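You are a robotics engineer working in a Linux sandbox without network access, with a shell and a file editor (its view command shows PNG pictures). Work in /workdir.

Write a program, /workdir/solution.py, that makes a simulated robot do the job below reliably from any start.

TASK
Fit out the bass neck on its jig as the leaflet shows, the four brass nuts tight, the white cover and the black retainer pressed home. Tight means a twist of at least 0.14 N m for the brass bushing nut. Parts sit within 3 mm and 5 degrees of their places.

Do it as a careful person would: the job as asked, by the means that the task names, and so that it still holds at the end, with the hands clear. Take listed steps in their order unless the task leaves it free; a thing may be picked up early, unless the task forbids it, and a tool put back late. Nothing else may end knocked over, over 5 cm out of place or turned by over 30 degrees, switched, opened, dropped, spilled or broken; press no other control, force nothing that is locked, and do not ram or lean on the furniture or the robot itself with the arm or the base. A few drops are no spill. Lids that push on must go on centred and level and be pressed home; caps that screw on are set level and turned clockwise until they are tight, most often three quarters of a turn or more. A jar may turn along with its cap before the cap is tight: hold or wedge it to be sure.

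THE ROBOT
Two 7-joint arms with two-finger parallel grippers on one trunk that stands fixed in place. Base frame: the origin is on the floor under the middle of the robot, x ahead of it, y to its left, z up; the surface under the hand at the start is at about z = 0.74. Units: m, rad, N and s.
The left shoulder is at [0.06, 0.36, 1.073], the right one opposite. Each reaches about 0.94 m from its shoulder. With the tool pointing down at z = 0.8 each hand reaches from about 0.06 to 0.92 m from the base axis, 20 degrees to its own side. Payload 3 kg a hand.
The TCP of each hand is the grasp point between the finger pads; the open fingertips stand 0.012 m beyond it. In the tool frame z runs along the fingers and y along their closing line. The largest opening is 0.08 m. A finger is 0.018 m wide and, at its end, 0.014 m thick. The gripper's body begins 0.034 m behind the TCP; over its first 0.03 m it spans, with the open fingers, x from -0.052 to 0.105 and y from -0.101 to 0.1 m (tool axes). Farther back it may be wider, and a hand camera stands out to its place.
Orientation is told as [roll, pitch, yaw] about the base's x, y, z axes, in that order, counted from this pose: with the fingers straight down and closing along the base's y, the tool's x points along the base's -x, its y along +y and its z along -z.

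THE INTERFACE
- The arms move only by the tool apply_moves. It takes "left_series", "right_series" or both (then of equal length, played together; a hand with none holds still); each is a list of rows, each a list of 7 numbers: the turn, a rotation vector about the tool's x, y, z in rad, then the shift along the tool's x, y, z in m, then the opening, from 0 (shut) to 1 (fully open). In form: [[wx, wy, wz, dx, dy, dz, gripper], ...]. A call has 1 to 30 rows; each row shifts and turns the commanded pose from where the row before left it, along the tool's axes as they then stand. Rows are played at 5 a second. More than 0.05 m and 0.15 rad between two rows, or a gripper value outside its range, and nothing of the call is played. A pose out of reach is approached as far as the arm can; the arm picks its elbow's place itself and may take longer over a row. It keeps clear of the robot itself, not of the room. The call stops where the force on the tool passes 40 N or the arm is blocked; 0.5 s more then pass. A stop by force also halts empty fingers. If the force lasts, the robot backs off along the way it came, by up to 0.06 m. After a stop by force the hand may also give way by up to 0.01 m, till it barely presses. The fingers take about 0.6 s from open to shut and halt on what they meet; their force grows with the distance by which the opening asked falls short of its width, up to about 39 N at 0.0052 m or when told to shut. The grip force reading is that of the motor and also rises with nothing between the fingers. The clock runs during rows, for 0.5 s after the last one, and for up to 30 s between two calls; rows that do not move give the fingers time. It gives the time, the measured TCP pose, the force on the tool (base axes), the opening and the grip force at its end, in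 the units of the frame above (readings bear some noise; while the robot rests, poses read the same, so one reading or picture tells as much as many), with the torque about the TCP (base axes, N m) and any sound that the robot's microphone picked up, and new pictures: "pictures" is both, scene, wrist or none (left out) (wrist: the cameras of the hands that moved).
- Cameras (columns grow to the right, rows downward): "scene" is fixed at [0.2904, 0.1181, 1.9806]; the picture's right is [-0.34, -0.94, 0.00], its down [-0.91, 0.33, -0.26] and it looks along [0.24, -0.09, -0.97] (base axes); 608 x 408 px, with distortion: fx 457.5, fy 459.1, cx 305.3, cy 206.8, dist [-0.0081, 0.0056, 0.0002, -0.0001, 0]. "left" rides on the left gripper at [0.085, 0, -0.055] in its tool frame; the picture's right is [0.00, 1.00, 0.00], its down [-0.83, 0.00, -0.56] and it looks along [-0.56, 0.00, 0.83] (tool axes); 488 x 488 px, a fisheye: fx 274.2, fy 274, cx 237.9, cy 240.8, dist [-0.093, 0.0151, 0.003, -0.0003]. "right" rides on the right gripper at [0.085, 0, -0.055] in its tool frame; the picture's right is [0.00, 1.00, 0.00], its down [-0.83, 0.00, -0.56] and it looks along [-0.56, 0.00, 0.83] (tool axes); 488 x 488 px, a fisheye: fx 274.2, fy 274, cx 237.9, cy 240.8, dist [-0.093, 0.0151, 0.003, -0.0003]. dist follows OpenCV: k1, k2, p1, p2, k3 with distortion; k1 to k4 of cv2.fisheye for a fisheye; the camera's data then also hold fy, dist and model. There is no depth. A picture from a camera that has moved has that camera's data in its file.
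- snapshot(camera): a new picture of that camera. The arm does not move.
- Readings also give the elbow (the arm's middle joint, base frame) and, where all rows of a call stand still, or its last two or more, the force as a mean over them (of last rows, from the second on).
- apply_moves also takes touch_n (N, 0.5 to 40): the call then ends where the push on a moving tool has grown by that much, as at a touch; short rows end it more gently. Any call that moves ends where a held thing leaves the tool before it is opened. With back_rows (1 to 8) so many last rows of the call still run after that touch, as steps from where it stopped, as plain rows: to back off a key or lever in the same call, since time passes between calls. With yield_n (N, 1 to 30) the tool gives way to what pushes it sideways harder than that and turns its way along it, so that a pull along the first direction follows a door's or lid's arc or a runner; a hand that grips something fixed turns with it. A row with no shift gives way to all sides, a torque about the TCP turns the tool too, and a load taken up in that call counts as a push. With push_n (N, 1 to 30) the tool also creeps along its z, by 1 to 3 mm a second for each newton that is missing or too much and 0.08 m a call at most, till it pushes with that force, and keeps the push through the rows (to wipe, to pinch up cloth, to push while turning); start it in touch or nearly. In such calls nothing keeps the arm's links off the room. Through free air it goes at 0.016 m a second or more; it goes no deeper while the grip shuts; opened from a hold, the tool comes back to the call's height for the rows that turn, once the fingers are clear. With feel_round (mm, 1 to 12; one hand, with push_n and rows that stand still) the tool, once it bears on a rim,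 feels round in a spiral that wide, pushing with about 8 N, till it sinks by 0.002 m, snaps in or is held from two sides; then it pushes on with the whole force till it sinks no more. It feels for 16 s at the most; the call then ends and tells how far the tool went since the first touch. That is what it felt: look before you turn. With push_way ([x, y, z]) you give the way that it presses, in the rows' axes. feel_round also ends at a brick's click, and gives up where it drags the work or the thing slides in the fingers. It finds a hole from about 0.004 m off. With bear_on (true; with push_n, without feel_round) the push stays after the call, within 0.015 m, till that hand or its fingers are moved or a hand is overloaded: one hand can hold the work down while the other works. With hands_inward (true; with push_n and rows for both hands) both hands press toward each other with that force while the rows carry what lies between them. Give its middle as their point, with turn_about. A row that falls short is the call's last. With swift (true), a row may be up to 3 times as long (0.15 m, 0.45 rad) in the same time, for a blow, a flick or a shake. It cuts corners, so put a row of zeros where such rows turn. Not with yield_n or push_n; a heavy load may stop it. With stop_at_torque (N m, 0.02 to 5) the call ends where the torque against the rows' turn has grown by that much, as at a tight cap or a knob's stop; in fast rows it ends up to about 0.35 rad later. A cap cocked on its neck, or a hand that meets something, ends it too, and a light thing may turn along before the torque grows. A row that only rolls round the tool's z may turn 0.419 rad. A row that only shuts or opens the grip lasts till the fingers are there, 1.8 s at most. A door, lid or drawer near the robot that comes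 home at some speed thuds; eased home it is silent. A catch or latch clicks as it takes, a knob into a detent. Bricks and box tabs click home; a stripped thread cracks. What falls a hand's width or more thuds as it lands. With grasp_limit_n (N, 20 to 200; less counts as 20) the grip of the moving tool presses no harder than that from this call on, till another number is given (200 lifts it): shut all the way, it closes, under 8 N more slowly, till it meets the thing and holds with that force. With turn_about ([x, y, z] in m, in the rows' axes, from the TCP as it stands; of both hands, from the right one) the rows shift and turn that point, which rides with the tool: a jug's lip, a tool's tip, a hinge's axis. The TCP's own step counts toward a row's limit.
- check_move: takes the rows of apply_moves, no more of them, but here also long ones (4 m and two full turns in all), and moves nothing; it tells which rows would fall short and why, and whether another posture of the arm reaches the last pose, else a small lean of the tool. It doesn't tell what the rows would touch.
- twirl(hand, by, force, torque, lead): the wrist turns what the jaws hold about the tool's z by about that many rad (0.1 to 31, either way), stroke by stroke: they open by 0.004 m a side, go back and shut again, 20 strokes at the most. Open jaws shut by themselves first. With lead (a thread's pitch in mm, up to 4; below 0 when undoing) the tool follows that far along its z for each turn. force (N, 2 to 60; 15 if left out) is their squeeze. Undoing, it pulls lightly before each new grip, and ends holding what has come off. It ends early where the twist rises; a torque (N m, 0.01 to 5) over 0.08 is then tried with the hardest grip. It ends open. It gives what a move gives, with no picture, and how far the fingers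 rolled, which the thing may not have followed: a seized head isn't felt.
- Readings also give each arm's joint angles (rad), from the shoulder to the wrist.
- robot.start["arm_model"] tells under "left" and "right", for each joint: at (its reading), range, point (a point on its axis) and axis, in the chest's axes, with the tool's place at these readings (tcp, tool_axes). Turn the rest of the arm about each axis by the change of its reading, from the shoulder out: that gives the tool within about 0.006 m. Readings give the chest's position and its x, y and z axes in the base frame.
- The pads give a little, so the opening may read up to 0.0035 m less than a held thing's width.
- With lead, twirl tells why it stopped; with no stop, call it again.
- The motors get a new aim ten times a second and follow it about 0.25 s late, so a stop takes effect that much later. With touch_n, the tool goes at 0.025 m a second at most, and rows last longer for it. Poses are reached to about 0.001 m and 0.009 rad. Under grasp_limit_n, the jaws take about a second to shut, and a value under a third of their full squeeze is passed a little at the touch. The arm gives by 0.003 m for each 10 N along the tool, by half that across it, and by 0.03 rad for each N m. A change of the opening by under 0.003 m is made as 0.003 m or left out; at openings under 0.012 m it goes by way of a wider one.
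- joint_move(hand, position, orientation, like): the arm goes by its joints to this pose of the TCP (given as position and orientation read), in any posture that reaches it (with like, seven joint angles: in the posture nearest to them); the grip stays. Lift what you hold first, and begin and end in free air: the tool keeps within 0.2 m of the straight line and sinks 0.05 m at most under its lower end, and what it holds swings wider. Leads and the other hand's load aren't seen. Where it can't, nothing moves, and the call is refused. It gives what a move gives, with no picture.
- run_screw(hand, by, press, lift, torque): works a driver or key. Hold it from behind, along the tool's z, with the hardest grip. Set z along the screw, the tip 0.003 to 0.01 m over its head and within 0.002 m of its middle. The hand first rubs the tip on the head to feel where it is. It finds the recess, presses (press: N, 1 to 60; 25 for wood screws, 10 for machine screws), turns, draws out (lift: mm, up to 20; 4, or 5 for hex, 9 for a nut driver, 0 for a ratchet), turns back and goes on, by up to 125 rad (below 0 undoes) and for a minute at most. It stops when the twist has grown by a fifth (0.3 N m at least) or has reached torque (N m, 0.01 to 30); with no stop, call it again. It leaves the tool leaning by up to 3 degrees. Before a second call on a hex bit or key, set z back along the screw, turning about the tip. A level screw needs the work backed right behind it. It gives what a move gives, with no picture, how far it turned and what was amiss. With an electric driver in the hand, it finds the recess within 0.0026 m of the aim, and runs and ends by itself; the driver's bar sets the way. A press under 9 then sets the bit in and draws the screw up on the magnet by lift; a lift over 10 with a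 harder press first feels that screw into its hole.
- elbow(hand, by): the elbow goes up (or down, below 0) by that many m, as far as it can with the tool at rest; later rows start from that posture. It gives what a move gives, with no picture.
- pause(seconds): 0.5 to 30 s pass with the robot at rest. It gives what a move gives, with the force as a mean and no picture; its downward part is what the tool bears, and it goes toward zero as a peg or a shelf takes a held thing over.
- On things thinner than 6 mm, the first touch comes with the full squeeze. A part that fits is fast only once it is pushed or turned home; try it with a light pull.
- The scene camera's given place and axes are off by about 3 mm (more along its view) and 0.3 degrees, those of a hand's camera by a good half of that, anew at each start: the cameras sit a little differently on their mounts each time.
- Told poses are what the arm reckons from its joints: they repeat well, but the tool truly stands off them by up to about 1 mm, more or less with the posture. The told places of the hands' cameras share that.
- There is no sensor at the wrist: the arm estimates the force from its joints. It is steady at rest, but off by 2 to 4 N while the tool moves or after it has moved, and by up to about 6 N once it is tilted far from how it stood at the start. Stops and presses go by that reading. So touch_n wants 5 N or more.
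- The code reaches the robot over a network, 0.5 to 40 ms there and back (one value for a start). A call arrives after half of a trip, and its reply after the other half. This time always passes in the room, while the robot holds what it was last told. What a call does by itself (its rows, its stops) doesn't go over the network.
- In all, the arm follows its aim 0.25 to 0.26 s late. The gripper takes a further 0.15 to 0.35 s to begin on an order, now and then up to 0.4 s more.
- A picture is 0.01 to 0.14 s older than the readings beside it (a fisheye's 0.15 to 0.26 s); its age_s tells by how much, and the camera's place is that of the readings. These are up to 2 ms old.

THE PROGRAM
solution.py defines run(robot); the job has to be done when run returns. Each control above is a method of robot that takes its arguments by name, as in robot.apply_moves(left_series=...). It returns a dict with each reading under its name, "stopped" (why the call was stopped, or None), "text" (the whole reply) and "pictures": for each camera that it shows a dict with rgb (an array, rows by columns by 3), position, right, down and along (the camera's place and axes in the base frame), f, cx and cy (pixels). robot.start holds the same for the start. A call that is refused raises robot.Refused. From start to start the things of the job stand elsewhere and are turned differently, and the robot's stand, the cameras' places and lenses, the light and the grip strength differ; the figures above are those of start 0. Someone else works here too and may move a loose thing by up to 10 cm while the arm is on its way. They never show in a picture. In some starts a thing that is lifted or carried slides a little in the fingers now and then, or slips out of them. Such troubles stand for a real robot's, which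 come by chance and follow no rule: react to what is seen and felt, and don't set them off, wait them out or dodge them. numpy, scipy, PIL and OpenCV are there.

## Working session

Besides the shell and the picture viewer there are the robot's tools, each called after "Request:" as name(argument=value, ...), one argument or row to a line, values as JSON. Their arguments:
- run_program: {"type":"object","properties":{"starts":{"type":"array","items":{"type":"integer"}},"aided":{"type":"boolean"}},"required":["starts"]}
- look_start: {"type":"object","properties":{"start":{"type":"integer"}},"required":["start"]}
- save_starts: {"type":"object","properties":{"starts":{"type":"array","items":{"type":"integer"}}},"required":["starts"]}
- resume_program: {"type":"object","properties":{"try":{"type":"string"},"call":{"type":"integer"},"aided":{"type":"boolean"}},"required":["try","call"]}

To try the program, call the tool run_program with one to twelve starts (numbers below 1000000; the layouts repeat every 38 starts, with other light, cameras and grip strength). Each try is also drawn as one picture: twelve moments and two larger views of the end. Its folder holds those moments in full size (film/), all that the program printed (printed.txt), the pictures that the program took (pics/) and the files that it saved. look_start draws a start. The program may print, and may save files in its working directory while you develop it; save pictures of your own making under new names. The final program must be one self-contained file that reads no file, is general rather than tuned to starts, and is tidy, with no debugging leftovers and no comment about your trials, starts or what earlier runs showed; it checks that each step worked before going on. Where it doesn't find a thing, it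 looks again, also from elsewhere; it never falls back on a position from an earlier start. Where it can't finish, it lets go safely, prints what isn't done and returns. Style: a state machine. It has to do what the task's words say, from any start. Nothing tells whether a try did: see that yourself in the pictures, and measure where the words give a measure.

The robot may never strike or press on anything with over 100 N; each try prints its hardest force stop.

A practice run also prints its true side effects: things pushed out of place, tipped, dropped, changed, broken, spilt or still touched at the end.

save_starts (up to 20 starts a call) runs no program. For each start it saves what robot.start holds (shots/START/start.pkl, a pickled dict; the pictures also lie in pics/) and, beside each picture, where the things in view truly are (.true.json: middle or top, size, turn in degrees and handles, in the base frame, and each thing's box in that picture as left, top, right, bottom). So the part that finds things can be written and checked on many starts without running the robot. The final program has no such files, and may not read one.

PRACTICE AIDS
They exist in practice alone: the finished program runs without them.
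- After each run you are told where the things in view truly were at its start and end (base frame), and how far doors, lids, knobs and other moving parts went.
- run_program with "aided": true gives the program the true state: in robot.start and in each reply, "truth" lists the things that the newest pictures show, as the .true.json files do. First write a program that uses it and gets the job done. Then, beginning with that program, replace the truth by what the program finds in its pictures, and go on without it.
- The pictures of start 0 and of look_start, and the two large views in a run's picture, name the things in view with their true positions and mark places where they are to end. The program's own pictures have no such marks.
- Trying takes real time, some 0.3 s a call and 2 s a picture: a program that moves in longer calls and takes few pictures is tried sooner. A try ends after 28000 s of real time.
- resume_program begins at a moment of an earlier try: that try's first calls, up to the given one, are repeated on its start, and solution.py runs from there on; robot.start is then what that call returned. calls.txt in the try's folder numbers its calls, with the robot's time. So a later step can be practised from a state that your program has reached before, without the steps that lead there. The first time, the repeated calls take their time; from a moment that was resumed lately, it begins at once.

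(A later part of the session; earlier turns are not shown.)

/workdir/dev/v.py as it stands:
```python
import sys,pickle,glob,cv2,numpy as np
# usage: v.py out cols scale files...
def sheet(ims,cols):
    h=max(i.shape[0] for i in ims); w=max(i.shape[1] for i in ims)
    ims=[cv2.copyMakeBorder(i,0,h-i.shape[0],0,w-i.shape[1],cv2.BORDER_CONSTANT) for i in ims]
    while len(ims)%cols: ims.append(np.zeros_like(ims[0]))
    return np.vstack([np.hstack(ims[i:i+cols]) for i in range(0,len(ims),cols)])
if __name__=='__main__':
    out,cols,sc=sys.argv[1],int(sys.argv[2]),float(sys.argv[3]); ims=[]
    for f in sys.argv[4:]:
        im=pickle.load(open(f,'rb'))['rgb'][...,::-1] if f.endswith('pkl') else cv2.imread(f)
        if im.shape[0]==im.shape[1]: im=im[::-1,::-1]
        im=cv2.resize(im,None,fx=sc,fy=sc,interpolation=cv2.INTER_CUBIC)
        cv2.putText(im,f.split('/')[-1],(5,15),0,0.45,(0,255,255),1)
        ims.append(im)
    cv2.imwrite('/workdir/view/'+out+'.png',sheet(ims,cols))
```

```bash
cd /workdir && sed -n 1,330p src/i_skills.py
```

```text
# ---------------------------------------------------------------- looking about

# The heights (mm) above their final places at which parts may stand in their seats.
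HEIGHTS = {WASHERS: (0, 2), NUTS: (0, 3, 6), RETAINERS: (0, 2), COVERS: (0.5, 2)}


def calibration_views(hand, spot):
    views = ((0, 0.3, 0.17), (-1.57, 0.2, 0.15), (-2.6, 0, 0.17), (1.2, 0.2, 0.15), (0, -0.1, 0.15))
    return [camera_on(spot, distance, yaw * hand.sign, pitch) for yaw, pitch, distance in views]


def survey_views(spot):
    views = ((-0.1, 0.05, 0), (-0.1, -0.15, 0), (-0.1, -0.35, 0), (0.12, -0.35, 1.6), (0.12, -0.17, 2.6), (0.1, 0.03, 2.6))
    return [camera_on(np.r_[spot[:2] + [x, y], TABLE], 0.26, yaw, 0.35) for x, y, yaw in views]


class Scout:
    """Moves the hands about above the bench and keeps what is known of it up to date.

    doubt is the spot to look at if the step in hand fails.
    """

    def __init__(self, rig):
        self.rig, self.bench, self.doubt = rig, None, None

    def travel(self, hand, target, room=None, load=NO_LOAD):
        """Takes the hand and the points of its load over everything to the target. A cramped arm starts afresh."""
        room, speed = room or Room(self.bench.terrain()), 0.15 if len(load) else 0.24
        arrived = hand.follow(room.route(hand, target, load), speed)
        if not arrived and not self.rig.reading["stopped"] and (np.abs(load) < 0.1).all():
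            hand.follow(room.route(hand, hand.parking, load), speed)
            if hand.pose[2, 3] > 0.95:
                hand.unwind()
                arrived = hand.follow(room.route(hand, target, load), speed)
        if not arrived:
            raise Trouble(f"the {hand.side} hand did not get to where it should")

    def park(self, hand, room=None):
        if not hand.is_parked:
            self.travel(hand, hand.parking, room)

    def use(self, hand):
        """Gets the other hand out of this one's way."""
        self.park(self.rig.other(hand))
        return hand

    def pictures_from(self, hand, tools, room):
        """Pictures from these poses, each drawn in toward the robot as far as reach and room demand."""
        pictures, hand.opening = [], 0.08
        for tool in tools:
            nearer = np.array([hand.drawn_in(tool, by) for by in np.arange(0, 0.3, 0.005)])
            good = (hand.spare_reach(nearer) > 20 * MM) & (room.in_free_air(nearer, 0.08) > 0)
            if good.any():
                self.travel(hand, nearer[good.argmax()], room)
                pictures.append(hand.look())
        return pictures

    def look_at(self, spot, distance, count):
        """Pictures of the spot from so many sides, by the hand that gets there best."""
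        room = Room(self.bench.terrain())
        views = {hand: room.viewpoints(hand, spot, distance, count) for hand in self.rig.hands}
        hand = min(views, key=lambda hand: views[hand][0] + count * hand.is_parked)
        return self.pictures_from(self.use(hand), views[hand][1], room)

    def overview(self, attempt):
        """A picture of each hand from high above, at each attempt from somewhere else."""
        self.rig.go({hand: pose([0.5, 0.125 + 0.275 * hand.sign + 0.03 * attempt, 1.1], pointing(0, 0.15 - 0.1 * attempt))
                     for hand in self.rig.hands})
        return [hand.look() for hand in self.rig.hands]

    def survey(self, attempt):
        """Finds the jig, sets both cameras right by its plate, and finds everything else."""
        overview = self.overview(attempt)
        rough = spot_plate(overview[:1])
        if rough is None:
            raise Trouble("the jig is not in sight")
        self.bench = bench = Bench(rough, find_leaflet(overview, rough))
        room, plates = Room(bench.terrain()), []
        for hand in (self.rig.left, self.rig.right):
            pictures = self.pictures_from(self.use(hand), calibration_views(hand, rough[:3, 3]), room)
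            found = calibrate(pictures, rough)
            if found is None:
                raise Trouble("the jig's plate does not show clearly")
            bench.jig, hand.mount = found
            plates.append(bench.jig[:3, 3])
        self.rig.left.offset += plates[1] - plates[0]
        overview[0].place = overview[0].told @ hand.mount
        wide = overview[:1] + self.pictures_from(hand, survey_views(bench.jig[:3, 3]), room)
        pictures += wide[1:]
        bench.leaflet, bench.corner = find_leaflet(wide, bench.jig), find_table_corner(wide, bench.jig)
        bench.board, neck = find_board(pictures, bench.jig), find_neck(overview[:1] + pictures)
        if bench.board is None or neck is None:
            raise Trouble("the neck or the parts board is not in sight")
        bench.neck = Part(NECKS, neck)
        self.find_missing(pictures, Plan(bench.corner + 8 * MM, bench.jig[:2, 3] + [0.33, 0.25], 1.5 * MM))

    def examine(self, part, pictures):
        """Books the loose part anew from close up, or strikes it off; the new pictures join the others."""
        close = self.look_at(part.middle, 0.15, 2 + (part.kind is BONES))
        self.bench.strike_off(part)
        terrain = self.bench.terrain()
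        seen = identify(part.kind, part.middle, close + best_pictures(pictures, part.middle, terrain, 1), terrain)
        pictures += close
        if seen.score > LIKELY:
            self.bench.enter(Part(part.kind, seen.place))

    def find_missing(self, pictures, plan):
        """Books the missing parts that the pictures show; doubtful or leaning ones get a closer look."""
        for _ in range(3):
            found = find_parts(self.bench.missing(), plan, pictures, self.bench.terrain(), self.bench.last_seen)
            parts = [Part(seen.kind, seen.place) for seen in found]
            self.bench.loose += parts
            expected = self.bench.missing()
            for seen, part in zip(found, parts):
                if seen.score < SURE or seen.kind is BONES or not is_level(seen.place):
                    self.examine(part, pictures)
            if self.bench.missing() == expected:
                break

    def seen_in(self, seat, pictures, guesses=()):
        """The part that the pictures show lying as it should in the seat, or None. An empty seat on the neck looks pink."""
        kind, place, terrain = seat.kind, self.bench.place_of(seat), self.bench.terrain(seat.part)
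        views = best_pictures(pictures, place[:3, 3], terrain, 3)
        guesses = [*guesses] + [shifted(place, UP * height * MM) @ likeness for height in HEIGHTS.get(kind, (0,))
                                for likeness in likenesses(kind)[:4 if kind is NUTS else 1]]
        loose = slack(1.2, 0.5 * len(views), 1.5, 4 * (kind.period > 10))
        fits = [fit(kind.shape, guess, views, loose, (4, 3, 2, 1.5), terrain) for guess in guesses]
        for seen in sorted(fits, key=lambda one: -one.support):
            part = Part(kind, seen.place)
            if seen.support > 0.4 and self.bench.sits_in(part, seat) and tones_fit(kind, seen.place, views):
                if np.median(tones_on(kind, seen.place, views)[:, 2]) > -0.08:
                    return part
        return None

    def confirm(self, seat, pictures, guesses=()):
        """Makes sure that a part lies in the seat, from these pictures or else from new ones."""
        self.doubt = self.bench.place_of(seat)[:3, 3]
        seat.part = self.seen_in(seat, pictures, guesses) or self.seen_in(seat, self.look_at(self.doubt, 0.15, 2), guesses)
        if not seat.part:
            seat.fastened = False
            raise Trouble(f"the {seat.kind.name} does not lie in its seat as it should")

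    def anchor(self, pictures):
        """Corrects the place of the neck on the jig, if it is there, from pictures taken from several sides."""
        neck = self.bench.neck
        if self.bench.is_done(NECKS):
            place = best_fit(HEAD, [neck.place], pictures, slack(2, 0.3, 0.2, 0.5), 0.4)
            neck.place = neck.place if place is None else place

    def review(self, kinds, along=0):
        """Looks the headstock's place over from three sides, so many mm along it, and the seats of these kinds."""
        pictures = self.look_at(apply(self.bench.jig, [along * MM, 0, HEAD_TOP - PLATE_TOP]), 0.16, 3)
        self.anchor(pictures)
        for seat in self.bench.seats:
            if seat.kind in kinds:
                self.confirm(seat, pictures, [seat.part.place])

    def search_near(self, spot):
        """Takes stock round the spot: of the parts that should lie there, the seat that is due and the missing parts."""
        bench, middle = self.bench, np.r_[np.maximum(spot[:2], self.bench.corner + 60 * MM), TABLE + 20 * MM]
        pictures = self.look_at(middle, 0.22, 3)
        for part in [part for part in bench.loose if np.abs(part.middle - middle)[:2].max() < 0.15]:
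            terrain = bench.terrain(part)
            views = best_pictures(pictures, part.middle, terrain, 3)
            if views:
                seen = refine(part.kind, part.place, views, terrain, is_level(part.place))
                if seen.score < LIKELY or gap(seen.place, part.place)[0] > 2.5 * MM:
                    bench.strike_off(part)
                elif np.linalg.norm((part.middle - spot)[:2]) < 5 * MM:
                    self.examine(part, pictures)
        due = next((seat for seat in bench.seats if not seat.part), None)
        if due and due.kind in bench.missing():
            due.part = self.seen_in(due, pictures)
        self.find_missing(pictures, bench.around(middle, 0.16))

    def search_for(self, kind):
        """Looks where such a part was last seen and then over the whole table, patch by patch, till one turns up."""
        bench, lacking = self.bench, self.bench.missing()[kind]
        patches = [bench.jig[:3, 3] + [x, y, 0] for y in (-0.15, -0.38, 0.08, 0.3, 0.52) for x in (-0.13, 0.1)]
        for last in bench.last_seen.get(kind, []):
            patches = [last] + sorted(patches, key=lambda spot: np.linalg.norm(spot - last))
        for spot in patches:
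            self.search_near(spot)
            if bench.missing().get(kind, 0) < lacking:
                return
        raise Trouble(f"a {kind.name} is nowhere to be seen")

    def search_for_neck(self):
        neck = self.bench.neck
        place = find_neck(self.look_at(neck.place[:3, 3], 0.25, 2))
        place = find_neck(self.overview(0)) if place is None else place
        if place is None:
            raise Trouble("the neck is not in sight")
        neck.place = place
        place = best_fit(HEAD, [place], self.look_at(place[:3, 3], 0.16, 2), slack(4, 4, 2, 2), 0.35)
        neck.place = neck.place if place is None else place


# ---------------------------------------------------------------- handling parts

HOVER, LANDING, NUT_FLATS = 42 * MM, 11 * MM, 19 * MM


def backed_off(tool, by):
    return tool @ pose([0, 0, -by])


# How a part may have moved in the fingers: not at all, across them, along them, or swinging. For each the shifts along the
# tool's x and z (mm) and the turns about its y (degrees) to try, how far a fit may then go in these three, and a bonus.
SLIPS = [([(0, 0, 0)], (0.6, 0.3, 1), 0.05),
         ([(x, 0, 0) for x in (-6, -4, -2, 2, 4, 6)], (1.5, 0.3, 1), 0),
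         ([(0, z, 0) for z in (-3, 2, 4, 7, 10)], (0.5, 1.5, 1), 0),
         ([(0, 0, angle) for angle in (-30, -18, -7, 7, 18, 30)], (0.6, 0.6, 6), 0)]


class Load:
    """A part in a hand; held is its pose in the tool's frame, width its width there, origin where it was picked up."""

    def __init__(self, hand, part, held, width):
        self.hand, self.part, self.held, self.width = hand, part, held, width
        self.squeezed, self.origin = hand.width, part.place

    @property
    def grip(self):
        return Grip(inverse(self.held), self.width, 0, True)

    def is_there(self):
        return self.hand.width > max(self.squeezed - 3.5 * MM, 0.5 * self.squeezed)

    def tool_for(self, place, above=0.0):
        return shifted(place, UP * above) @ inverse(self.held)

    def correct(self, picture):
        """Corrects the pose in the hand from a picture of that hand."""
        kind, view = self.part.kind, [picture.from_tool()]
        points = apply(self.held, kind.shape.points)
        pinched = (np.abs(points[:, 0]) < 9 * MM) & (np.abs(points[:, 2] - 2 * MM) < 10 * MM)
        pivot = points[pinched].sum(0) / max(pinched.sum(), 1)
        yaws, found = (0, -0.12, 0.12, -0.25, 0.25) if kind.period > 10 else (0,), []
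        for steps, (across, along, swing), bonus in SLIPS:
            loose = np.r_[np.array([across, 0.3, along]) * MM, np.radians([0.7, swing, 2 * (kind.period > 10)])]
            for (x, z, angle), yaw in itertools.product(steps, yaws):
                shift = np.array([x, 0, z]) * MM
                guess = pose(pivot + shift, turn([0, math.radians(angle), 0])) @ pose(-pivot) @ self.held @ pose(yaw=yaw)
                found.append((fit(kind.shape, guess, view, loose, (3, 2, 1.5, 1.5), pivot=pivot + shift), bonus))
        expected = max(found[0][0].count, 15)
        self.held = max(found, key=lambda one: one[0].support * min(one[0].count / expected, 1) + one[1])[0].place


class Handler(Scout):
    """Picks parts up, passes them on, drags them and sets them down. failed holds the tool's poses that did not serve."""

    def __init__(self, rig):
        super().__init__(rig)
        self.load, self.failed = None, []

    @contextlib.contextmanager
    def trying(self, tool):
        try:
            yield
        except Trouble:
            self.failed.append(tool)
            raise

    def check_hold(self):
        if not self.load.is_there():
            raise Trouble(f"the {self.load.part.kind.name} has slipped out of the fingers")

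    def carry(self, target):
        load = self.load
        try:
            self.travel(load.hand, target, Room(self.bench.terrain(load.part)), apply(load.held, load.part.kind.shape.points[::3]))
        finally:
            self.check_hold()

    def hover_over(self, hand, part, relative):
        """Brings the hand over a pose that is given in the part's frame."""
        self.doubt = part.middle
        with self.trying(part.place @ relative):
            self.travel(hand, shifted(backed_off(part.place @ relative, 15 * MM), UP * 30 * MM))

    def make_sure_of(self, part, picture):
        """Corrects the place of a part that should lie under the hand."""
        loose = slack(2, 0.1, 0, 4 * (part.kind.period > 10)) if is_level(part.place) else slack(1, 0.5, 2, 3)
        seen = fit(part.kind.shape, part.place, [picture], loose, (6, 4, 3, 2, 1.5), self.bench.terrain(part))
        if seen.count > 15 and (seen.support < 0.3 or gap(seen.place, part.place)[0] > 4 * MM):
            raise Trouble(f"the {part.kind.name} is not where it was")
        part.place = seen.place

    def grasp(self, hand, part, grip):
        """Shuts the fingers on the part that lies between them; a nut may turn its flats to them."""
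        miss = (inverse(hand.pose) @ part.place @ grip.tool)[:3, 3] * [1, 0, 1]
        hand.set_opening(0)
        least = NUT_FLATS if part.kind is NUTS else grip.width
        if not least - 3.4 * MM < hand.width < grip.width + 1.5 * MM:
            hand.set_opening(opening_for(grip.width))
            raise Trouble(f"the fingers did not shut on the {part.kind.name} as they should")
        return Load(hand, part, pose(miss) @ inverse(grip.tool), grip.width)

    def lift(self, hand, part, grip):
        """Lowers the open fingers round the part, takes hold of it and lifts it a little."""
        tool = part.place @ grip.tool
        grazing = Room(self.bench.terrain(part)).headroom(1, tool[None], skin(finger_boxes(grip.width), 1))[0] < 0.7 * MM
        with self.trying(tool):
            arrived = hand.go(backed_off(tool, 15 * MM), 0.1)
            if not arrived or hand.ease_to(shifted(tool, -UP * 1.2 * MM * grazing)) > (1.5 + grazing) * MM:
                raise Trouble(f"the fingers were stopped short of the {part.kind.name}")
            self.load = self.grasp(hand, part, grip)
            hand.go(shifted(hand.aim, UP * 15 * MM), 0.04)
            self.check_hold()

    def pick_up(self, part, pick):
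        hand = self.use(pick.hand)
        hand.opening = opening_for(pick.grip.width)
        self.hover_over(hand, part, pick.grip.tool)
        self.make_sure_of(part, hand.look())
        self.lift(hand, part, pick.grip)

    def let_go(self):
        """Opens the fingers and takes them away."""
        load, self.load = self.load, None
        hand = load.hand
        load.part.place = hand.pose @ load.held
        self.doubt = load.part.middle
        hand.set_opening(opening_for(load.width))
        hand.follow([backed_off(hand.aim, 15 * MM), shifted(backed_off(hand.aim, 15 * MM), UP * 30 * MM)], 0.1)

    def set_down(self, place):
```

```bash
cd /workdir && sed -n 330,601p src/i_skills.py; cat dev/r1.py dev/lib.py dev/trace.py dev/harness.py dev/tt.sh dev/lg.sh
```

```text
    def set_down(self, place):
        """Sets the load down on the bench and looks how it has come to lie."""
        load, hand = self.load, self.load.hand
        self.carry(load.tool_for(place, HOVER))
        load.correct(hand.look())
        hand.go(load.tool_for(place, 8 * MM), 0.08)
        hand.ease_to(load.tool_for(place, -0.5 * MM), 6)
        self.let_go()
        self.examine(load.part, [hand.look()])

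    def drag(self, drag):
        """Presses lightly on the part with the shut fingers, draws it along, and looks how it has come to lie."""
        hand, part, relative = self.use(drag.hand), drag.part, inverse(drag.part.place) @ drag.tool
        hand.opening = 0
        self.hover_over(hand, part, relative)
        self.make_sure_of(part, hand.look())
        hand.go(shifted(part.place @ relative, UP * 8 * MM), 0.1)
        hand.ease_to(shifted(part.place @ relative, -UP * 2 * MM), 5)
        start = hand.pose
        hand.push_down(5, hand.rows(start, shifted(start, drag.shift), math.ceil(np.linalg.norm(drag.shift) / (6 * MM))))
        part.place = shifted(part.place, (hand.pose - start)[:3, 3] * [1, 1, 0])
        hand.go(shifted(hand.aim, UP * HOVER), 0.1)
        self.examine(part, [hand.look()])

    def pass_on(self, taker, grip):
        """Passes the load to the other hand, which takes it in that grip."""
        load, giver, part = self.load, self.load.hand, self.load.part
        ahead = pose([max(self.bench.corner[0] - 0.32, 0), 0, 0])
        waiting = {hand: ahead @ pose([0.44, 0.25 * hand.sign, 1], pointing()) for hand in (giver, taker)}
        given, taken = ahead @ MEETING[giver.side] @ load.held, ahead @ MEETING[taker.side] @ inverse(grip.tool)
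        place = nudged(given, step_between(given, taken) / 2)
        spare = Room(self.bench.terrain(part)).in_free_air([load.tool_for(place), backed_off(place @ grip.tool, 0.12)], 0.05)
        place = shifted(place, UP * max(20 * MM - spare.min(), 0))
        taker.opening = opening_for(grip.width)
        self.carry(waiting[giver])
        self.travel(taker, waiting[taker])
        try:
            if not giver.go(load.tool_for(place), 0.15):
                raise Trouble(f"the {giver.side} hand did not get to the meeting place")
            load.correct(giver.look())
            place = giver.pose @ load.held
            if not taker.follow([backed_off(place @ grip.tool, by) for by in (0.12, 0.04)]):
                raise Trouble(f"the {taker.side} hand did not get to the meeting place")
            self.check_hold()
            part.place = fit(part.kind.shape, place, [taker.look()], slack(1.2, 1.2, 1.5, 1.5), (6, 4, 3, 2, 1.5)).place
            taker.go(backed_off(part.place @ grip.tool, 12 * MM), 0.08)
            if taker.ease_to(part.place @ grip.tool) > 1.5 * MM:
                raise Trouble(f"the fingers were stopped short of the {part.kind.name}")
            self.load = self.grasp(taker, part, grip)
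            giver.set_opening(opening_for(load.width + 3 * MM))
        finally:
            holder = self.load.hand
            for hand in (self.rig.other(holder), holder):
                if hand.aim[2, 2] > -0.9:
                    hand.follow([backed_off(hand.aim, 0.08), waiting[hand]], 0.15)
            self.park(self.rig.other(holder))
        self.check_hold()

    def rid_of_load(self):
        """Sets the load down wherever that can be done in the grip that the hand has."""
        load, hand, part = self.load, self.load.hand, self.load.part
        hand.go(shifted(hand.aim, UP * 25 * MM), 0.05)
        room = Room(self.bench.terrain(part))
        for above, up in itertools.product((0, 4 * MM, 12 * MM), part.kind.rests):
            places = [load.origin] if part.kind is NECKS else self.bench.resting_places(part, up)
            puts = holds(hand, [load.grip], [shifted(place, UP * above) for place in places], room)
            if puts:
                self.carry(load.tool_for(puts[0].place, HOVER))
                break
        hand.ease_to(shifted(hand.aim, -UP * 0.15), 6)
        self.let_go()
        if part.kind is not NECKS:
            self.examine(part, [hand.look()])


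# ---------------------------------------------------------------- seating and fastening

THREAD, SIXTH = 1 * MM, math.pi / 3
HAND_SPACE = Shape([(disc(300), 0, 150)], cell=10, spacing=500)


class Fitter(Handler):
    """Puts parts into their seats and fastens them."""

    def hover_at_seat(self, seat, goal):
        """Brings the load over its goal and looks how it is held; gives the goal, or another if that now serves better."""
        load, hand = self.load, self.load.hand
        self.carry(load.tool_for(goal, HOVER))
        load.correct(hand.look())
        room = Room(self.bench.terrain(load.part))
        if np.isinf(room.crowding(load.tool_for(goal, 3 * MM)[None], load.width)[0]):
            puts = holds(hand, [load.grip], [shifted(one, UP * 3 * MM) for one in self.bench.goals(seat)], room)
            if not puts:
                raise Trouble(f"the {seat.kind.name} lies badly in the fingers")
            goal = shifted(puts[0].place, -UP * 3 * MM)
            self.carry(load.tool_for(goal, HOVER))
        return goal

    def insert(self, seat, goal, attempt):
        """One try at taking the load down to its goal in the seat; tells whether it went in."""
        load, hand, how = self.load, self.load.hand, SEATING[seat.kind]
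        goal = nudged(goal, np.r_[0, 0, 0, UP * (0, 0, 0.025, -0.025)[attempt]])

        def still_to_go():
            return middle_of(seat.kind, hand.pose @ load.held)[2] - middle_of(seat.kind, goal)[2]

        if not hand.land(load.tool_for(goal, LANDING - how.release * MM), 0.3 * MM):
            return False
        hand.ease_to(shifted(hand.aim, -UP * (still_to_go() + 1.2 * MM)))
        if still_to_go() > 2 * MM and how.feel:
            hand.push_down(how.force, [hand.row()] * 3, feel_round=how.feel + attempt // 2)
        self.check_hold()
        return still_to_go() < 2.5 * MM

    def seat_load(self, seat, goal):
        """Takes the load to its goal in the seat and leaves it there."""
        load, hand = self.load, self.load.hand
        for attempt in range(4):
            goal = self.hover_at_seat(seat, goal)
            if self.insert(seat, goal, attempt):
                break
            hand.go(shifted(hand.aim, UP * 20 * MM), 0.05)
        else:
            raise Trouble(f"the {seat.kind.name} does not go into its seat")
        self.let_go()
        self.bench.strike_off(load.part)
        self.confirm(seat, [hand.look()], [load.part.place])

    def watch_neck(self, spotter):
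        """Brings the spotter's camera to where it sees the headstock, clear of the other hand; gives the room for it."""
        terrain = self.bench.terrain()
        terrain.add(HAND_SPACE, pose(self.rig.other(spotter).pose[:3, 3]))
        room, spotter.opening = Room(terrain), 0.08
        self.travel(spotter, room.viewpoints(spotter, self.bench.neck.place[:3, 3], 0.16, 1)[1][0], room)
        return room

    def sight_neck(self, spotter, guesses):
        """Corrects the neck's place from a new picture."""
        place = best_fit(HEAD, guesses, [spotter.look()], slack(3, 3, 1, 0.7), 0.4)
        if place is None:
            raise Trouble("the neck is not where it should be")
        self.bench.neck.place = place
        if self.load:
            self.load.held = inverse(self.load.hand.pose) @ place

    def seat_neck(self, seat, pick):
        """One hand lays the neck over the posts while the other's camera guides it."""
        bench, neck, hand, spotter = self.bench, self.bench.neck, pick.hand, self.rig.other(pick.hand)
        hand.opening = opening_for(pick.grip.width)
        self.hover_over(self.use(hand), neck, pick.grip.tool)
        room = self.watch_neck(spotter)
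        self.sight_neck(spotter, [neck.place])
        self.park(spotter, room)
        self.lift(hand, neck, pick.grip)
        posts = [one.part.place[:3, 3] - bench.place_of(one)[:3, 3] for one in bench.seats if one.kind is HEADS]
        load, goal = self.load, shifted(bench.place_of(seat), np.mean(posts, 0) * [1, 1, 0])
        self.carry(load.tool_for(goal, 55 * MM))
        neck.place = hand.pose @ load.held
        room = self.watch_neck(spotter)
        self.sight_neck(spotter, [shifted(neck.place, UP * height * MM) for height in (0, -10, 10)])
        for attempt in range(5):
            aside = np.r_[disc(1.6, sides=4)[attempt - 1] * MM * (attempt > 0), 0]
            for above in (46, 28, 26)[2 * (attempt > 0):]:
                hand.go(load.tool_for(shifted(goal, aside), above * MM), 0.05)
                self.sight_neck(spotter, [hand.pose @ load.held])
            hand.go(load.tool_for(shifted(goal, aside), 25 * MM), 0.05)
            hand.go(shifted(hand.aim, -UP * 13 * MM), 0.02)
            self.sight_neck(spotter, [shifted(hand.pose @ load.held, UP * height * MM) for height in (0, 10)])
            if neck.place[2, 3] < goal[2, 3] + 17 * MM:
                break
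        else:
            raise Trouble("the neck does not slip over the posts")
        hand.go(shifted(hand.aim, -UP * (neck.place - goal)[2, 3]), 0.02)
        self.let_go()
        self.park(hand)
        views = [spotter.look()] + self.look_at(goal[:3, 3], 0.16, 2)
        place = best_fit(HEAD, [goal, neck.place], views, slack(2, 2, 1, 0.5), 0.4)
        if place is None or gap(place, goal)[0] > 3 * MM or gap(place, goal)[1] > 0.05:
            raise Trouble("the neck does not lie flat on the machine heads")
        neck.place, seat.part = place, neck

    def upright_at(self, place, yaws, width):
        """The hand and the pose, fingers down and turned by one of the yaws, that serve best at that place."""
        grips = [Grip(pose(axes=pointing(yaw)), width, 0, True) for yaw in yaws]
        room = Room(self.bench.terrain())
        found = [hold._replace(cost=hold.cost + 0.5 * hand.is_parked) for hand in self.rig.hands for hold in holds(hand, grips, [place], room)]
        if not found:
            raise Trouble("neither hand gets there from straight above")
        best = min(found, key=lambda hold: hold.cost)
        return self.use(best.hand), place @ best.grip.tool

    def press_home(self, seat):
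        """Presses on the seated part with the shut fingers, harder if it does not snap in, and makes sure that it is down."""
        self.doubt, home = seat.part.middle, self.bench.place_of(seat) @ pose([0, 0, seat.kind.shape.corners[:, 2].max() + 12 * MM])
        hand, tool = self.upright_at(shifted(home, UP * 6 * MM), (math.pi / 2, -math.pi / 2), 0)
        hand.opening = 0
        self.travel(hand, shifted(tool, UP * 10 * MM))
        if hand.ease_to(shifted(tool, -UP * 7 * MM)) < 6 * MM:
            for force in (22, 28):
                hand.push_down(force, [hand.row()] * 8)
                if snapped := "snap" in self.rig.reading["text"]:
                    break
            seat.fastened = (hand.pose - home)[2, 3] < (2.5 if snapped else 1.5) * MM
        hand.go(shifted(hand.aim, UP * HOVER), 0.1)
        self.confirm(seat, [hand.look()])
        if not seat.fastened:
            raise Trouble(f"the {seat.kind.name} is not home")

    def tighten(self, seat):
        """Screws the nut down and makes sure of it. One that has not caught the thread is booked as loose again."""
        self.doubt = seat.part.middle
        hand, tight = self.run_down(seat.part, middle_of(NUTS, self.bench.place_of(seat)))
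        pictures = [hand.look()] + self.look_at(self.doubt, 0.15, 2)
        self.anchor(pictures)
        self.confirm(seat, pictures)
        height = seat.part.middle[2] - middle_of(NUTS, self.bench.place_of(seat))[2]
        seat.fastened = tight and height < 2.5 * MM
        if not tight and height > 4.5 * MM:
            self.bench.loose.append(seat.part)
            seat.part = None
        elif not seat.fastened:
            raise Trouble("a nut is not down tight")

    def run_down(self, nut, final):
        """Turns the nut stroke by stroke till it forces the fingers apart; tells by which hand, and whether it did."""
        over = np.r_[(nut.middle + final)[:2] / 2, nut.middle[2] + 17.5 * MM]
        flats = math.atan2(nut.place[1, 0], nut.place[0, 0])
        hand, tool = self.upright_at(pose(over, yaw=flats), (np.arange(6) + 1.5) * SIXTH, NUT_FLATS)
        hand.opening = 27 * MM
        self.travel(hand, shifted(tool, UP * 25 * MM))
        if not hand.land(tool, 0.4 * MM) or hand.ease_to(shifted(tool, -UP * 8 * MM)) > 2 * MM:
            raise Trouble("the fingers were stopped short of the nut")
        low, high = self.rig.robot.start["arm_model"][hand.side]["range"][6] + np.array([0.05, -0.05])
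        tight, turns = False, 0.0
        while not tight and turns < 9:
            height = max(nut.middle[2] - final[2] - THREAD * turns, 0)
            upright = pose(np.r_[over[:2], final[2] + 9.5 * MM + height], pointing(yaw_of(hand.pose[:3, :3] @ FINGERS_DOWN)))
            if gap(hand.pose, upright)[0] > 0.7 * MM:
                hand.go(upright, 0.02)
            hand.roll(-((hand.last_joint - low) // SIXTH) * SIXTH, 0.41)
            hand.set_opening(0, grasp_limit_n=27)
            start, gripped = hand.last_joint, 16 * MM < hand.width < 23 * MM
            tight = gripped and self.stroke(hand, high, height)
            turns += max(hand.last_joint - start, SIXTH) / (2 * math.pi)
            hand.set_opening(27 * MM)
            if not gripped:
                break
        hand.go(shifted(hand.aim, UP * HOVER), 0.1, grasp_limit_n=200)
        hand.roll((low + high) / 2 - hand.last_joint, 0.41)
        return hand, tight

    @staticmethod
    def stroke(hand, end, height):
        """Turns the held nut till the last joint is near the end, following the thread down; tells whether the nut is tight.

        Where the twist rises, small steps show whether the nut's corners part the fingers, which takes some 0.25 N m.
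        """
        narrowest, probes = hand.width, 0
        step, torque = (0.41, 0.22) if height > 2 * MM else (0.2, 0.17)
        for _ in range(40):
            angle = end - hand.last_joint
            if angle < 0.5 and not probes or angle < 0.1:
                break
            if probes:
                hand.roll(0.08, 0.04)
                probes -= 1
            elif not hand.roll(angle, step, THREAD * angle / (2 * math.pi) * (height > 0), stop_at_torque=torque):
                probes = 7
            if narrowest < NUT_FLATS + 0.3 * MM and hand.width > narrowest + 0.6 * MM:
                return True
            narrowest = min(narrowest, hand.width)
        return False
from lib import *
import re
def trace(run): return open(f'/workdir/runs/{run}/trace.txt').read().split('\n')
def pic(run,n): return P(glob.glob(f'/workdir/runs/{run}/p{n:04d}_*.pkl')[0])
def calls(run,pat): return [int(l[1:].split()[0]) for l in trace(run) if re.search(pat,l) and l.startswith('[')]
class _R: pass
def state(run,tag,i=0):
< truncated lines 280-307 >
...  at=np.array(at,float); a=at-p.eye; d=np.linalg.norm(a); a/=d
    r=-p.place[:3,0]; r=unit(r-a*(r@a)); dn=np.cross(a,r)
    t=(np.arange(n)+.5)/n*2-1; X,Y=np.meshgrid(t*half,t*half)
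    im=gam(p.sample(p.project(at+X[...,None]*r+Y[...,None]*dn),how=cv2.INTER_CUBIC)[...,::-1],g).copy()
    for S,T in things:
        idx,_,_=visible_edges(S,T,p,terrain); Q=apply(T,S.points[idx])-p.eye; Q=Q/(Q@a)[:,None]*d
        for q in Q: cv2.circle(im,(int((q@r/half+1)/2*n),int((q@dn/half+1)/2*n)),1,(0,0,255),-1)
    return im
def ortho(p,T,half,res=0.00025,grid=0.01,g=0.7):
    hx,hy=(half,half) if np.isscalar(half) else half
    a=np.arange(-hx,hx,res)+res/2; b=np.arange(hy,-hy,-res)-res/2; A,B=np.meshgrid(a,b)
    im=gam(p.sample(p.project(apply(T,np.stack([A,B,0*A],-1))),how=cv2.INTER_CUBIC)[...,::-1],g).copy()
    if grid:
        for x in np.arange(-int(hx/grid),int(hx/grid)+1)*grid:
            for y in np.arange(-int(hy/grid),int(hy/grid)+1)*grid:
                cv2.circle(im,(int(round((x+hx)/res-.5)),int(round((hy-y)/res-.5))),3 if abs(x)+abs(y)<1e-9 else 1,(0,255,255),-1)
    return im
def show(ims,cols,name='a'): cv2.imwrite(f'/workdir/view/{name}.png',sheet(ims,cols))
def fmt(T): return f"{(T[:3,3]*1e3).round(2).tolist()} {np.degrees(turn_vector(T)).round(2).tolist()}"
def fitpar(make,par,Ts,views,free,dof=slack(3,3,0,3),reaches=(3,2,1.5,1.5),terrain=None):
    """shape parameters + one pose per group of views"""
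    par=dict(par); Ts=list(Ts); use=np.nonzero(dof>0)[0]
    for reach in reaches:
        S=make(par); D=[]
        for k in free:
            p2=dict(par); p2[k]+=1e-4; D.append((make(p2).points-S.points)/1e-4)
        A=[];b=[];w=[]
        for gi,(T,vs) in enumerate(zip(Ts,views)):
            for v in vs:
                idx,px,n=visible_edges(S,T,v,terrain)
                if not len(idx): continue
                off,cl=nearest_edges(v,px,n,reach); pts=apply(T,S.points[idx])
                pull=np.stack([((v.project(pts+1e-5*a)-px)*n).sum(1)/1e-5 for a in np.eye(3)],1)
                J=np.zeros((len(idx),len(free)+len(use)*len(Ts)))
                for j,d in enumerate(D): J[:,j]=((d[idx]@T[:3,:3].T)*pull).sum(1)
                J[:,len(free)+gi*len(use):][:,:len(use)]=np.c_[pull,np.cross(pts-T[:3,3],pull)][:,use]*dof[use]
                A.append(J);b.append(off);w.append(cl)
        A,b,w=map(np.concatenate,(A,b,w)); x=np.zeros(A.shape[1])
        for wd in (reach,.5*reach,.3*reach,.3*reach,.3*reach):
            W=w/(1+((b-A@x)/wd)**2); x=np.linalg.solve(A.T@(W[:,None]*A)+np.eye(len(x))*2,A.T@(W*b))
        for j,k in enumerate(free): par[k]+=x[j]
        for gi in range(len(Ts)):
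            st=np.zeros(6); st[use]=x[len(free)+gi*len(use):][:len(use)]*dof[use]; Ts[gi]=nudged(Ts[gi],st)
    print({k:round(float(v),2) for k,v in par.items()},'support',np.mean(w*np.exp(-((b-A@x)/.9)**2)).round(3))
    return par,Ts
def cal(g,G,n=None):
    V=PP(g,np.eye(4)); G,m=calibrate(V if n is None else V[n],G); return G,m
_C={}
def data(s):
    """calibrated pictures, plate and start truth of a data run"""
    f=f'/workdir/dev/cal{s}.pkl'
    V=[v for v in PP(f'018_start{s}/p0*right.pkl',np.eye(4))]
    if not os.path.exists(f):
        import re,ast
        t=open(f'/workdir/runs/018_start{s}/printed.txt').read(); a=[ast.literal_eval(x) for x in re.findall(r'\[[^\]]*\]',t.split('\n')[0])]
        pickle.dump((pose(np.array(a[0])*MM,turn(np.radians(a[1]))),pose(np.array(a[2])*MM,turn(np.radians(a[3])))),open(f,'wb'))
    G,m=pickle.load(open(f,'rb'))
    tint=table_tint(V[0].rgb)
    for v in V: v.place=v.told@m; v.tint=tint
    from tr import truth
    T=truth(s)
    if s==2: V=V[:-5]
    return V,G,T
STARTS=(2,9,10,12,15,18,19,20,21,24,25,32)


# ================= dev trace =================
_FITS=[]
_fit=fit
def fit(shape,guess,pictures,*a,**k):
    r=_fit(shape,guess,pictures,*a,**k); _FITS.append((shape,guess,r)); return r
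def _now(): return f"[{_ROBOT.n} t={_ROBOT.t:.0f}]"
def _lean(T): return round(math.degrees(math.acos(np.clip(-T[2,2],-1,1))))
def _wrap(cls,name,after):
    f=getattr(cls,name)
    def g(self,*a,**k):
        _FITS.clear()
        try: r=f(self,*a,**k)
        except Trouble as e:
            try: after(self,a,e)
            except Exception: pass
            raise
        try: after(self,a,r)
        except Exception: traceback.print_exc()
        return r
    setattr(cls,name,g)
def _f(i=-1,only=None):
    F=[x for x in _FITS if only is None or x[0] is only]
    if not F: return '-'
    s,g,r=F[i] if i is not None else max(F,key=lambda x:x[2].support); return f"{mmdeg(step_between(g,r.place))} s={r.support:.2f} n={r.count}"
def _tr(part):
    if not _ROBOT.truth: return ''
    t=min(_ROBOT.truth,key=lambda t:np.linalg.norm(np.array(t['centre'])-part.middle)+(t['name'][:2]!={'wa':'he','ne':'ba','re':'ro','co':'tr'}.get(part.kind.name[:2],part.kind.name[:2])))
    return f" TRUE {t['centre']} {t['yaw']} {t['tilt']}"
_wrap(Handler,'make_sure_of',lambda s,a,r:print(_now(),' sure',a[0].kind.name,_f()))
_wrap(Handler,'grasp',lambda s,a,r:print(_now(),' grasp w',a[0].width,'want',round(a[2].width,4),'miss',None if isinstance(r,Trouble) else ((r.held@a[2].tool)[:3,3]*1e3).round(2).tolist()))
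def _inhand(s,a,r):
    i=[k for k,x in enumerate(_FITS) if x[2].place is s.held][0]; H=_FITS[0][1]; K=s.part.kind
    print(_now(),' inhand',((middle_of(K,s.held)-middle_of(K,H))*1e3).round(1).tolist(),np.degrees(step_between(H,s.held)[3:]).round(1).tolist(),f"s={_FITS[i][2].support:.2f}/{_FITS[0][2].support:.2f} n={_FITS[i][2].count}",'SLID' if i>=len(_FITS)//18 else '',s.hand.width)
_wrap(Load,'correct',_inhand)
_wrap(Scout,'anchor',lambda s,a,r:_FITS and print(_now(),' anchor',_f()))
_wrap(Fitter,'insert',lambda s,a,r:print(_now(),' insert',r,'off',mmdeg(step_between(a[1],s.load.hand.pose@s.load.held))))
def _seen(s,a,r):
    K=a[0].kind; b=max(_FITS,key=lambda x:x[2].support)[2]; pl=r.place if r else b.place; T=inverse(s.bench.place_of(a[0]))@pl
    V=best_pictures(a[1],pl[:3,3],s.bench.terrain(a[0].part),3); t=tones_on(K,pl,V) if V else np.zeros((0,3))
    print(_now(),' seen_in',K.name,f'{len(V)}/{len(a[1])}',bool(r),f's={b.support:.2f} n={b.count}','tones',np.median(t,0).astype(float).round(2).tolist() if len(t) else None,'off',((middle_of(K,T)-K.shape.middle)*1e3).round(1).tolist(),_tr(r) if r else '')
_wrap(Scout,'seen_in',_seen)
_wrap(Hand,'unwind',lambda s,a,r:print(_now(),' UNWIND',s.side,s.read('joint angles')))
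_wrap(Fitter,'sight_neck',lambda s,a,r:print(_now(),' neck',_f(None),'to goal',mmdeg(step_between(s.bench.place_of(s.bench.seats[4]),s.bench.neck.place))))
_wrap(Fitter,'seat_neck',lambda s,a,r:print(_now(),' neck end',_f(None),'to goal',mmdeg(step_between(s.bench.place_of(s.bench.seats[4]),s.bench.neck.place))))
_wrap(Scout,'examine',lambda s,a,r:print(_now(),' examine',a[0].kind.name,fmt(a[0].place),'->',[fmt(p.place) for p in s.bench.loose[-1:] if p.kind is a[0].kind and np.linalg.norm(p.middle-a[0].middle)<.03]))
_wrap(Scout,'search_near',lambda s,a,r:print(_now(),' search_near',a[0].round(3),'missing',{k.name:n for k,n in s.bench.missing().items()}))
_find_parts=find_parts
def find_parts(*a):
    t=time.process_time(); r=_find_parts(*a); print(_now(),f' found in {time.process_time()-t:.0f}s',[(x.kind.name[:4],(middle_of(x.kind,x.place)*1e3).round().tolist(),round(x.score,2),round(math.degrees(tilt_of(x.place)))) for x in r]); return r
_push=Hand.push_down
def _push_down(self,force,rows,**k):
    a=self.pose; _push(self,force,rows,**k)
    print(_now(),' push',force,k,'went',((self.pose-a)[:3,3]*1e3).round(2).tolist(),'z',round(self.pose[2,3]*1e3,1),'F',self.read('force'),[l[:90] for l in self.rig.reading['text'].split('\n') if l.startswith(('heard','stopped'))])
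Hand.push_down=_push_down
_stroke=Fitter.stroke
def _stroke2(hand,end,height):
    w,j,n=hand.width,hand.read('joint angles')[6],_ROBOT.n; r=_stroke(hand,end,height)
    print(_now(),f"  stroke h={height*1e3:.1f} z={hand.pose[2,3]*1e3:.1f} w {w}->{hand.width} j {j}->{hand.read('joint angles')[6]} calls {_ROBOT.n-n} T={hand.read('torque')[2]} F={hand.read('force')}",r); return r
Fitter.stroke=staticmethod(_stroke2)
_make=Job.make
def _make2(self,m):
    if isinstance(m,Drag): print(_now(),f"DRAG {m.part.kind.name} {m.hand.side} {m.cost:.1f} lean {_lean(m.tool)} by {(m.shift*1e3).round()}")
    elif m: print(_now(),f"MOVE {m.part.kind.name} {(m.part.middle*1e3).round().tolist()} {'seat' if m.seat else 'spot'} {m.pick.hand.side}>{m.put.hand.side} cost {m.cost:.1f} lean {_lean(m.pick.place@m.pick.grip.tool)},{_lean(m.put.place@m.put.grip.tool)} w{m.pick.grip.width*1e3:.0f} p{m.pick.grip.penalty:.1f}")
    return _make(self,m)
Job.make=_make2
class _Tee:
    def __init__(s,o): s.o=o
    def write(s,t):
        with open('trace.txt','a') as f: f.write(t)
    def flush(s): pass
STOP_AT=None; CAP=4200
def run(robot):
    global _ROBOT
    out=sys.stdout; sys.stdout=_Tee(out); t0=time.time()
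    _ROBOT=robot=Proxy(robot); job=None
    try:
        job=(find_state(robot) if robot.start.get('t',0)>1 else None) or Job(robot)
        if robot.start.get('t',0)>1: job.fitter.rig.reading=robot.start
        last=job.state
        while job.state not in (State.DONE,State.STUCK) and job.state.name!=STOP_AT and time.time()-t0<CAP:
            job.step()
            if job.state is not last or job.state is State.NUTS:
                checkpoint(job,job.fitter.rig,job.state.name); print(_now(),'STATE',job.state.name,f'real {time.time()-t0:.0f}'); last=job.state
        if job.state in (State.DONE,State.STUCK): job.finish()
        else: checkpoint(job,job.fitter.rig,'CAP')
    except Exception: traceback.print_exc(file=sys.stdout); print('CRASH',traceback.format_exc()[-600:],file=out)
    finally: sys.stdout=out
    print(job and job.state.name, job and {k.name:v for k,v in job.troubles.items() if v}, _now(), f'real {time.time()-t0:.0f}')


# ================= dev harness =================
import pickle, os, sys, time, io, traceback, json
class Proxy:
    def __init__(s, robot, n=0):
        s._r = robot; s.Refused = robot.Refused; s.start = robot.start; s.n = n; s.truth = robot.start.get('truth'); s.verbose = False; s.t = robot.start.get('t', 0)
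    def __getattr__(s, name):
        f = getattr(s._r, name)
        def call(**k):
            r = f(**k); s.n += 1
            if r.get('truth'): s.truth = r['truth']
            s.t = r.get('t', s.t)
            with open('log.txt', 'a') as o:
                kk = {a: (b if not a.endswith('series') else f'{len(b)} rows sum {np.sum(b, 0)[:6].round(4).tolist()} g={b[-1][6]:.3f}') for a, b in k.items() if a != 'pictures'}
                side = 'left' if ('left_series' in k or k.get('hand') == 'left') else 'right'
                extra = ' '.join(f"{x}={r[side + '_' + x]}" for x in ('position', 'orientation', 'force', 'torque', 'width', 'grasp_force', 'joint angles') if side + '_' + x in r)
                notes = ' | '.join(l for l in r['text'].split('\n') if not l.startswith(('left_', 'right_', 'chest', 't:', 'truth')) and 'joints allow' not in l)
                o.write(f"{s.n} t={s.t} {name} {kk} -> stop={r.get('stopped')} {extra} :: {notes[:400]}\n")
            return r
        return call
_look = Hand.look
def _saving_look(self, *a, **k):
    p = _look(self, *a, **k); d = dict(p.__dict__); d['rgb'] = p.rgb.astype(np.uint8)
    d = {x: y for x, y in d.items() if x in ('rgb', 'focal', 'centre', 'bend', 'told', 'place', 'tool', 'width', 'tint')}
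    d['truth'] = self.rig.robot.truth; d['side'] = self.side
    pickle.dump(d, open(f'p{self.rig.robot.n:04d}_{self.side}.pkl', 'wb')); p.n = self.rig.robot.n
    return p
Hand.look = _saving_look
def fmt(T): return f"{(T[:3,3]*1e3).round(2).tolist()} {np.degrees(turn_vector(T)).round(2).tolist()}"
def mmdeg(s): return f"{(s[:3]*1e3).round(2).tolist()} {np.degrees(s[3:]).round(2).tolist()}"
_G = globals()
class _P(pickle.Pickler):
    def persistent_id(s, o):
        if isinstance(o, Proxy): return ('robot', None)
        if isinstance(o, State): return ('state', o.name)
        if isinstance(o, type) and _G.get(o.__name__) is o and o.__module__ == _G['__name__']: return ('g', o.__name__)
        if type(o).__module__ == _G['__name__'] and type(o).__name__ in ('Shape', 'Kind'):
            for k, v in _G.items():
                if v is o and k.isupper(): return ('g', k)
def save_state(obj, robot, tag=''):
    with open(f'state_{robot.n:04d}_{tag}.pkl', 'wb') as f: _P(f).dump((robot.n, obj))
def load_state(path, robot):
    class U(pickle.Unpickler):
        def persistent_load(s, p): return robot if p[0] == 'robot' else State[p[1]] if p[0] == 'state' else _G[p[1]]
    n, obj = U(open(path, 'rb')).load(); robot.n = n
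    return obj
def true_pose(t):
    c = np.array(t['centre']); y = math.radians(t['yaw']); n = t['name']
    if n == 'machine head': T = pose(c, yaw=y + math.pi / 2) @ pose([-.023, 0, -.027])
    elif n == 'bass neck': T = pose(c, yaw=y) @ pose([.2935, 0, .001])
    else: T = pose(c, yaw=y + (math.pi / 2 if 'bone' in n else 0)) @ pose([0, 0, -{'headstock washer': .00075, 'bone string nut': .0056, 'brass bushing nut': .004, 'truss rod cover': .005, 'round string retainer': .01}[n]])
    return T
def find_state(robot):
    import glob
    best = None; k = json.loads(state_key(robot.start))
    for f in sorted(glob.glob('/workdir/runs/*/state_*.pkl'), key=os.path.getmtime, reverse=True):
        m = f[:-4] + '.key'
        if not os.path.exists(m): continue
        q = json.loads(open(m).read()); d = abs(q[0] - k[0]) / 1000 + np.abs(np.array(q[1:]) - np.array(k[1:])).max()
        if best is None or d < best[0] - 1e-9: best = (d, f)
    print('resume', k, best)
    if best and best[0] < .004: return load_state(best[1], robot)
def state_key(r): return json.dumps([r.get('t'), r.get('right_position'), r.get('left_position')])
def checkpoint(obj, rig, tag):
    r = rig.reading = rig.robot.pause(seconds=0.5); save_state(obj, rig.robot, tag)
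    open(f'state_{rig.robot.n:04d}_{tag}.key', 'w').write(state_key(r))
#!/bin/bash
# tt.sh run first last [exclude-regex] : compact trace
awk -v a=$2 -v b=$3 '{ if (match($0,/^\[[0-9]+/)) n=substr($0,2,RLENGTH-1)+0; if (n>=a && n<=b) print }' /workdir/runs/$1/trace.txt | grep -vE "${4:-XXXX}" | sed -E 's/np.float64\(([^)]*)\)/\1/g; s/([0-9]\.[0-9]{2})[0-9]{5,}/\1/g; s/\.0([],])/\1/g; s/, / /g; s/machine head/MH/g; s/ t=[0-9]+//; s/brass nut/nut/g; s/stopped in row [0-9]+ \([a-z]+ hand\): //; s/  +/ /g' | cut -c1-${5:-170}
#!/bin/bash
# lg.sh run first last
awk -v a=$2 -v b=$3 '$1>=a && $1<=b' /workdir/runs/$1/log.txt | sed -E "s/apply_moves \{'//; s/_series': '/ /; s/ rows sum//; s/position=/p=/; s/orientation=/o=/; s/ grasp_force=/ gf=/; s/stop=None //; s/stop=stopped in row ([0-9]+) \(\w+ hand\): (.{24})[^=]*p=/STOP\1 \2 p=/; s/stops so far[^|]*\|?//; s/stopped in row.*//; s/, / /g; s/'push_way': \[[^]]*\]//; s/torque=/T=/; s/force=/F=/; s/width=/w=/; s/joint angles=/j=/" | cut -c1-${4:-300}
```

```bash
cd /workdir && cat dev/r1.py; head -22 dev/lib.py | cut -c1-220; ls runs/020_start24 | head -40; cat dev/build.sh
```

```text
from lib import *
import re
def trace(run): return open(f'/workdir/runs/{run}/trace.txt').read().split('\n')
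def pic(run,n): return P(glob.glob(f'/workdir/runs/{run}/p{n:04d}_*.pkl')[0])
def calls(run,pat): return [int(l[1:].split()[0]) for l in trace(run) if re.search(pat,l) and l.startswith('[')]
class _R: pass
def state(run,tag,i=0):
    f=sorted(glob.glob(f'/workdir/runs/{run}/state_*_{tag}.pkl'))[i]
    class U(pickle.Unpickler):
        def persistent_load(s,p): return _R() if p[0]=='robot' else State[p[1]] if p[0]=='state' else globals()[p[1]]
    return U(open(f,'rb')).load()[1]
def mmdeg(s): return f"{(s[:3]*1e3).round(2).tolist()} {np.degrees(s[3:]).round(2).tolist()}"
def rel(a,b):
    T=inverse(a)@b; return mmdeg(np.r_[T[:3,3],turn_vector(T)])
"""loads the src parts into one namespace for offline work"""
import sys,glob,pickle,os
sys.path.insert(0,'/workdir/dev')
for _f in sorted(glob.glob('/workdir/src/*.py')): exec(compile(open(_f).read(),_f,'exec'))
from v import sheet
def ori2R(o): return Rotation.from_euler('xyz',o).as_matrix()@FINGERS_DOWN
def P(f,mount=None):
    import re
    d=pickle.load(open(f,'rb'))
    if 'told' in d:
        p=Picture.__new__(Picture); p.__dict__.update(d); p.rgb=p.rgb.astype(np.float32)
        p.tool=p.told@inverse(CAMERA_SEAT)
        if mount is not None: p.place=p.told@mount
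    else:
        p=Picture(d,0.08,np.eye(4) if mount is None else mount,np.zeros(3),None); p.truth=d.get('truth')
    p.name=f
    return p
def PP(g,mount=None): return [P(f,mount) for f in sorted(glob.glob('/workdir/runs/'+g))]
def gam(im,g=0.6): return (255*(np.clip(im,0,255)/255.)**g).astype(np.uint8)
def zoom(p,at,half,n=400,things=(),g=.7,terrain=None):
    at=np.array(at,float); a=at-p.eye; d=np.linalg.norm(a); a/=d
    r=-p.place[:3,0]; r=unit(r-a*(r@a)); dn=np.cross(a,r)
calls.txt
film
film.png
log.txt
p0002_right.pkl
p0003_left.pkl
p0006_left.pkl
p0008_left.pkl
p0010_left.pkl
p0012_left.pkl
p0014_left.pkl
p0017_right.pkl
p0019_right.pkl
p0021_right.pkl
p0023_right.pkl
p0025_right.pkl
p0027_right.pkl
p0029_right.pkl
p0031_right.pkl
p0033_right.pkl
p0035_right.pkl
p0037_right.pkl
p0039_right.pkl
p0041_right.pkl
p0043_right.pkl
p0045_right.pkl
p0047_right.pkl
p0049_right.pkl
p0051_right.pkl
p0053_right.pkl
p0055_right.pkl
p0057_right.pkl
p0059_right.pkl
p0061_right.pkl
p0063_right.pkl
p0065_right.pkl
p0067_right.pkl
p0069_right.pkl
p0072_right.pkl
p0074_right.pkl
#!/bin/bash
# build.sh [dev files...] -> solution.py
cd /workdir; cat src/*.py > solution.py
if [ $# -gt 0 ]; then cat dev/harness.py >> solution.py; for f in "$@"; do cat dev/$f >> solution.py; done; fi
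python3 -m py_compile solution.py && wc -l solution.py
```

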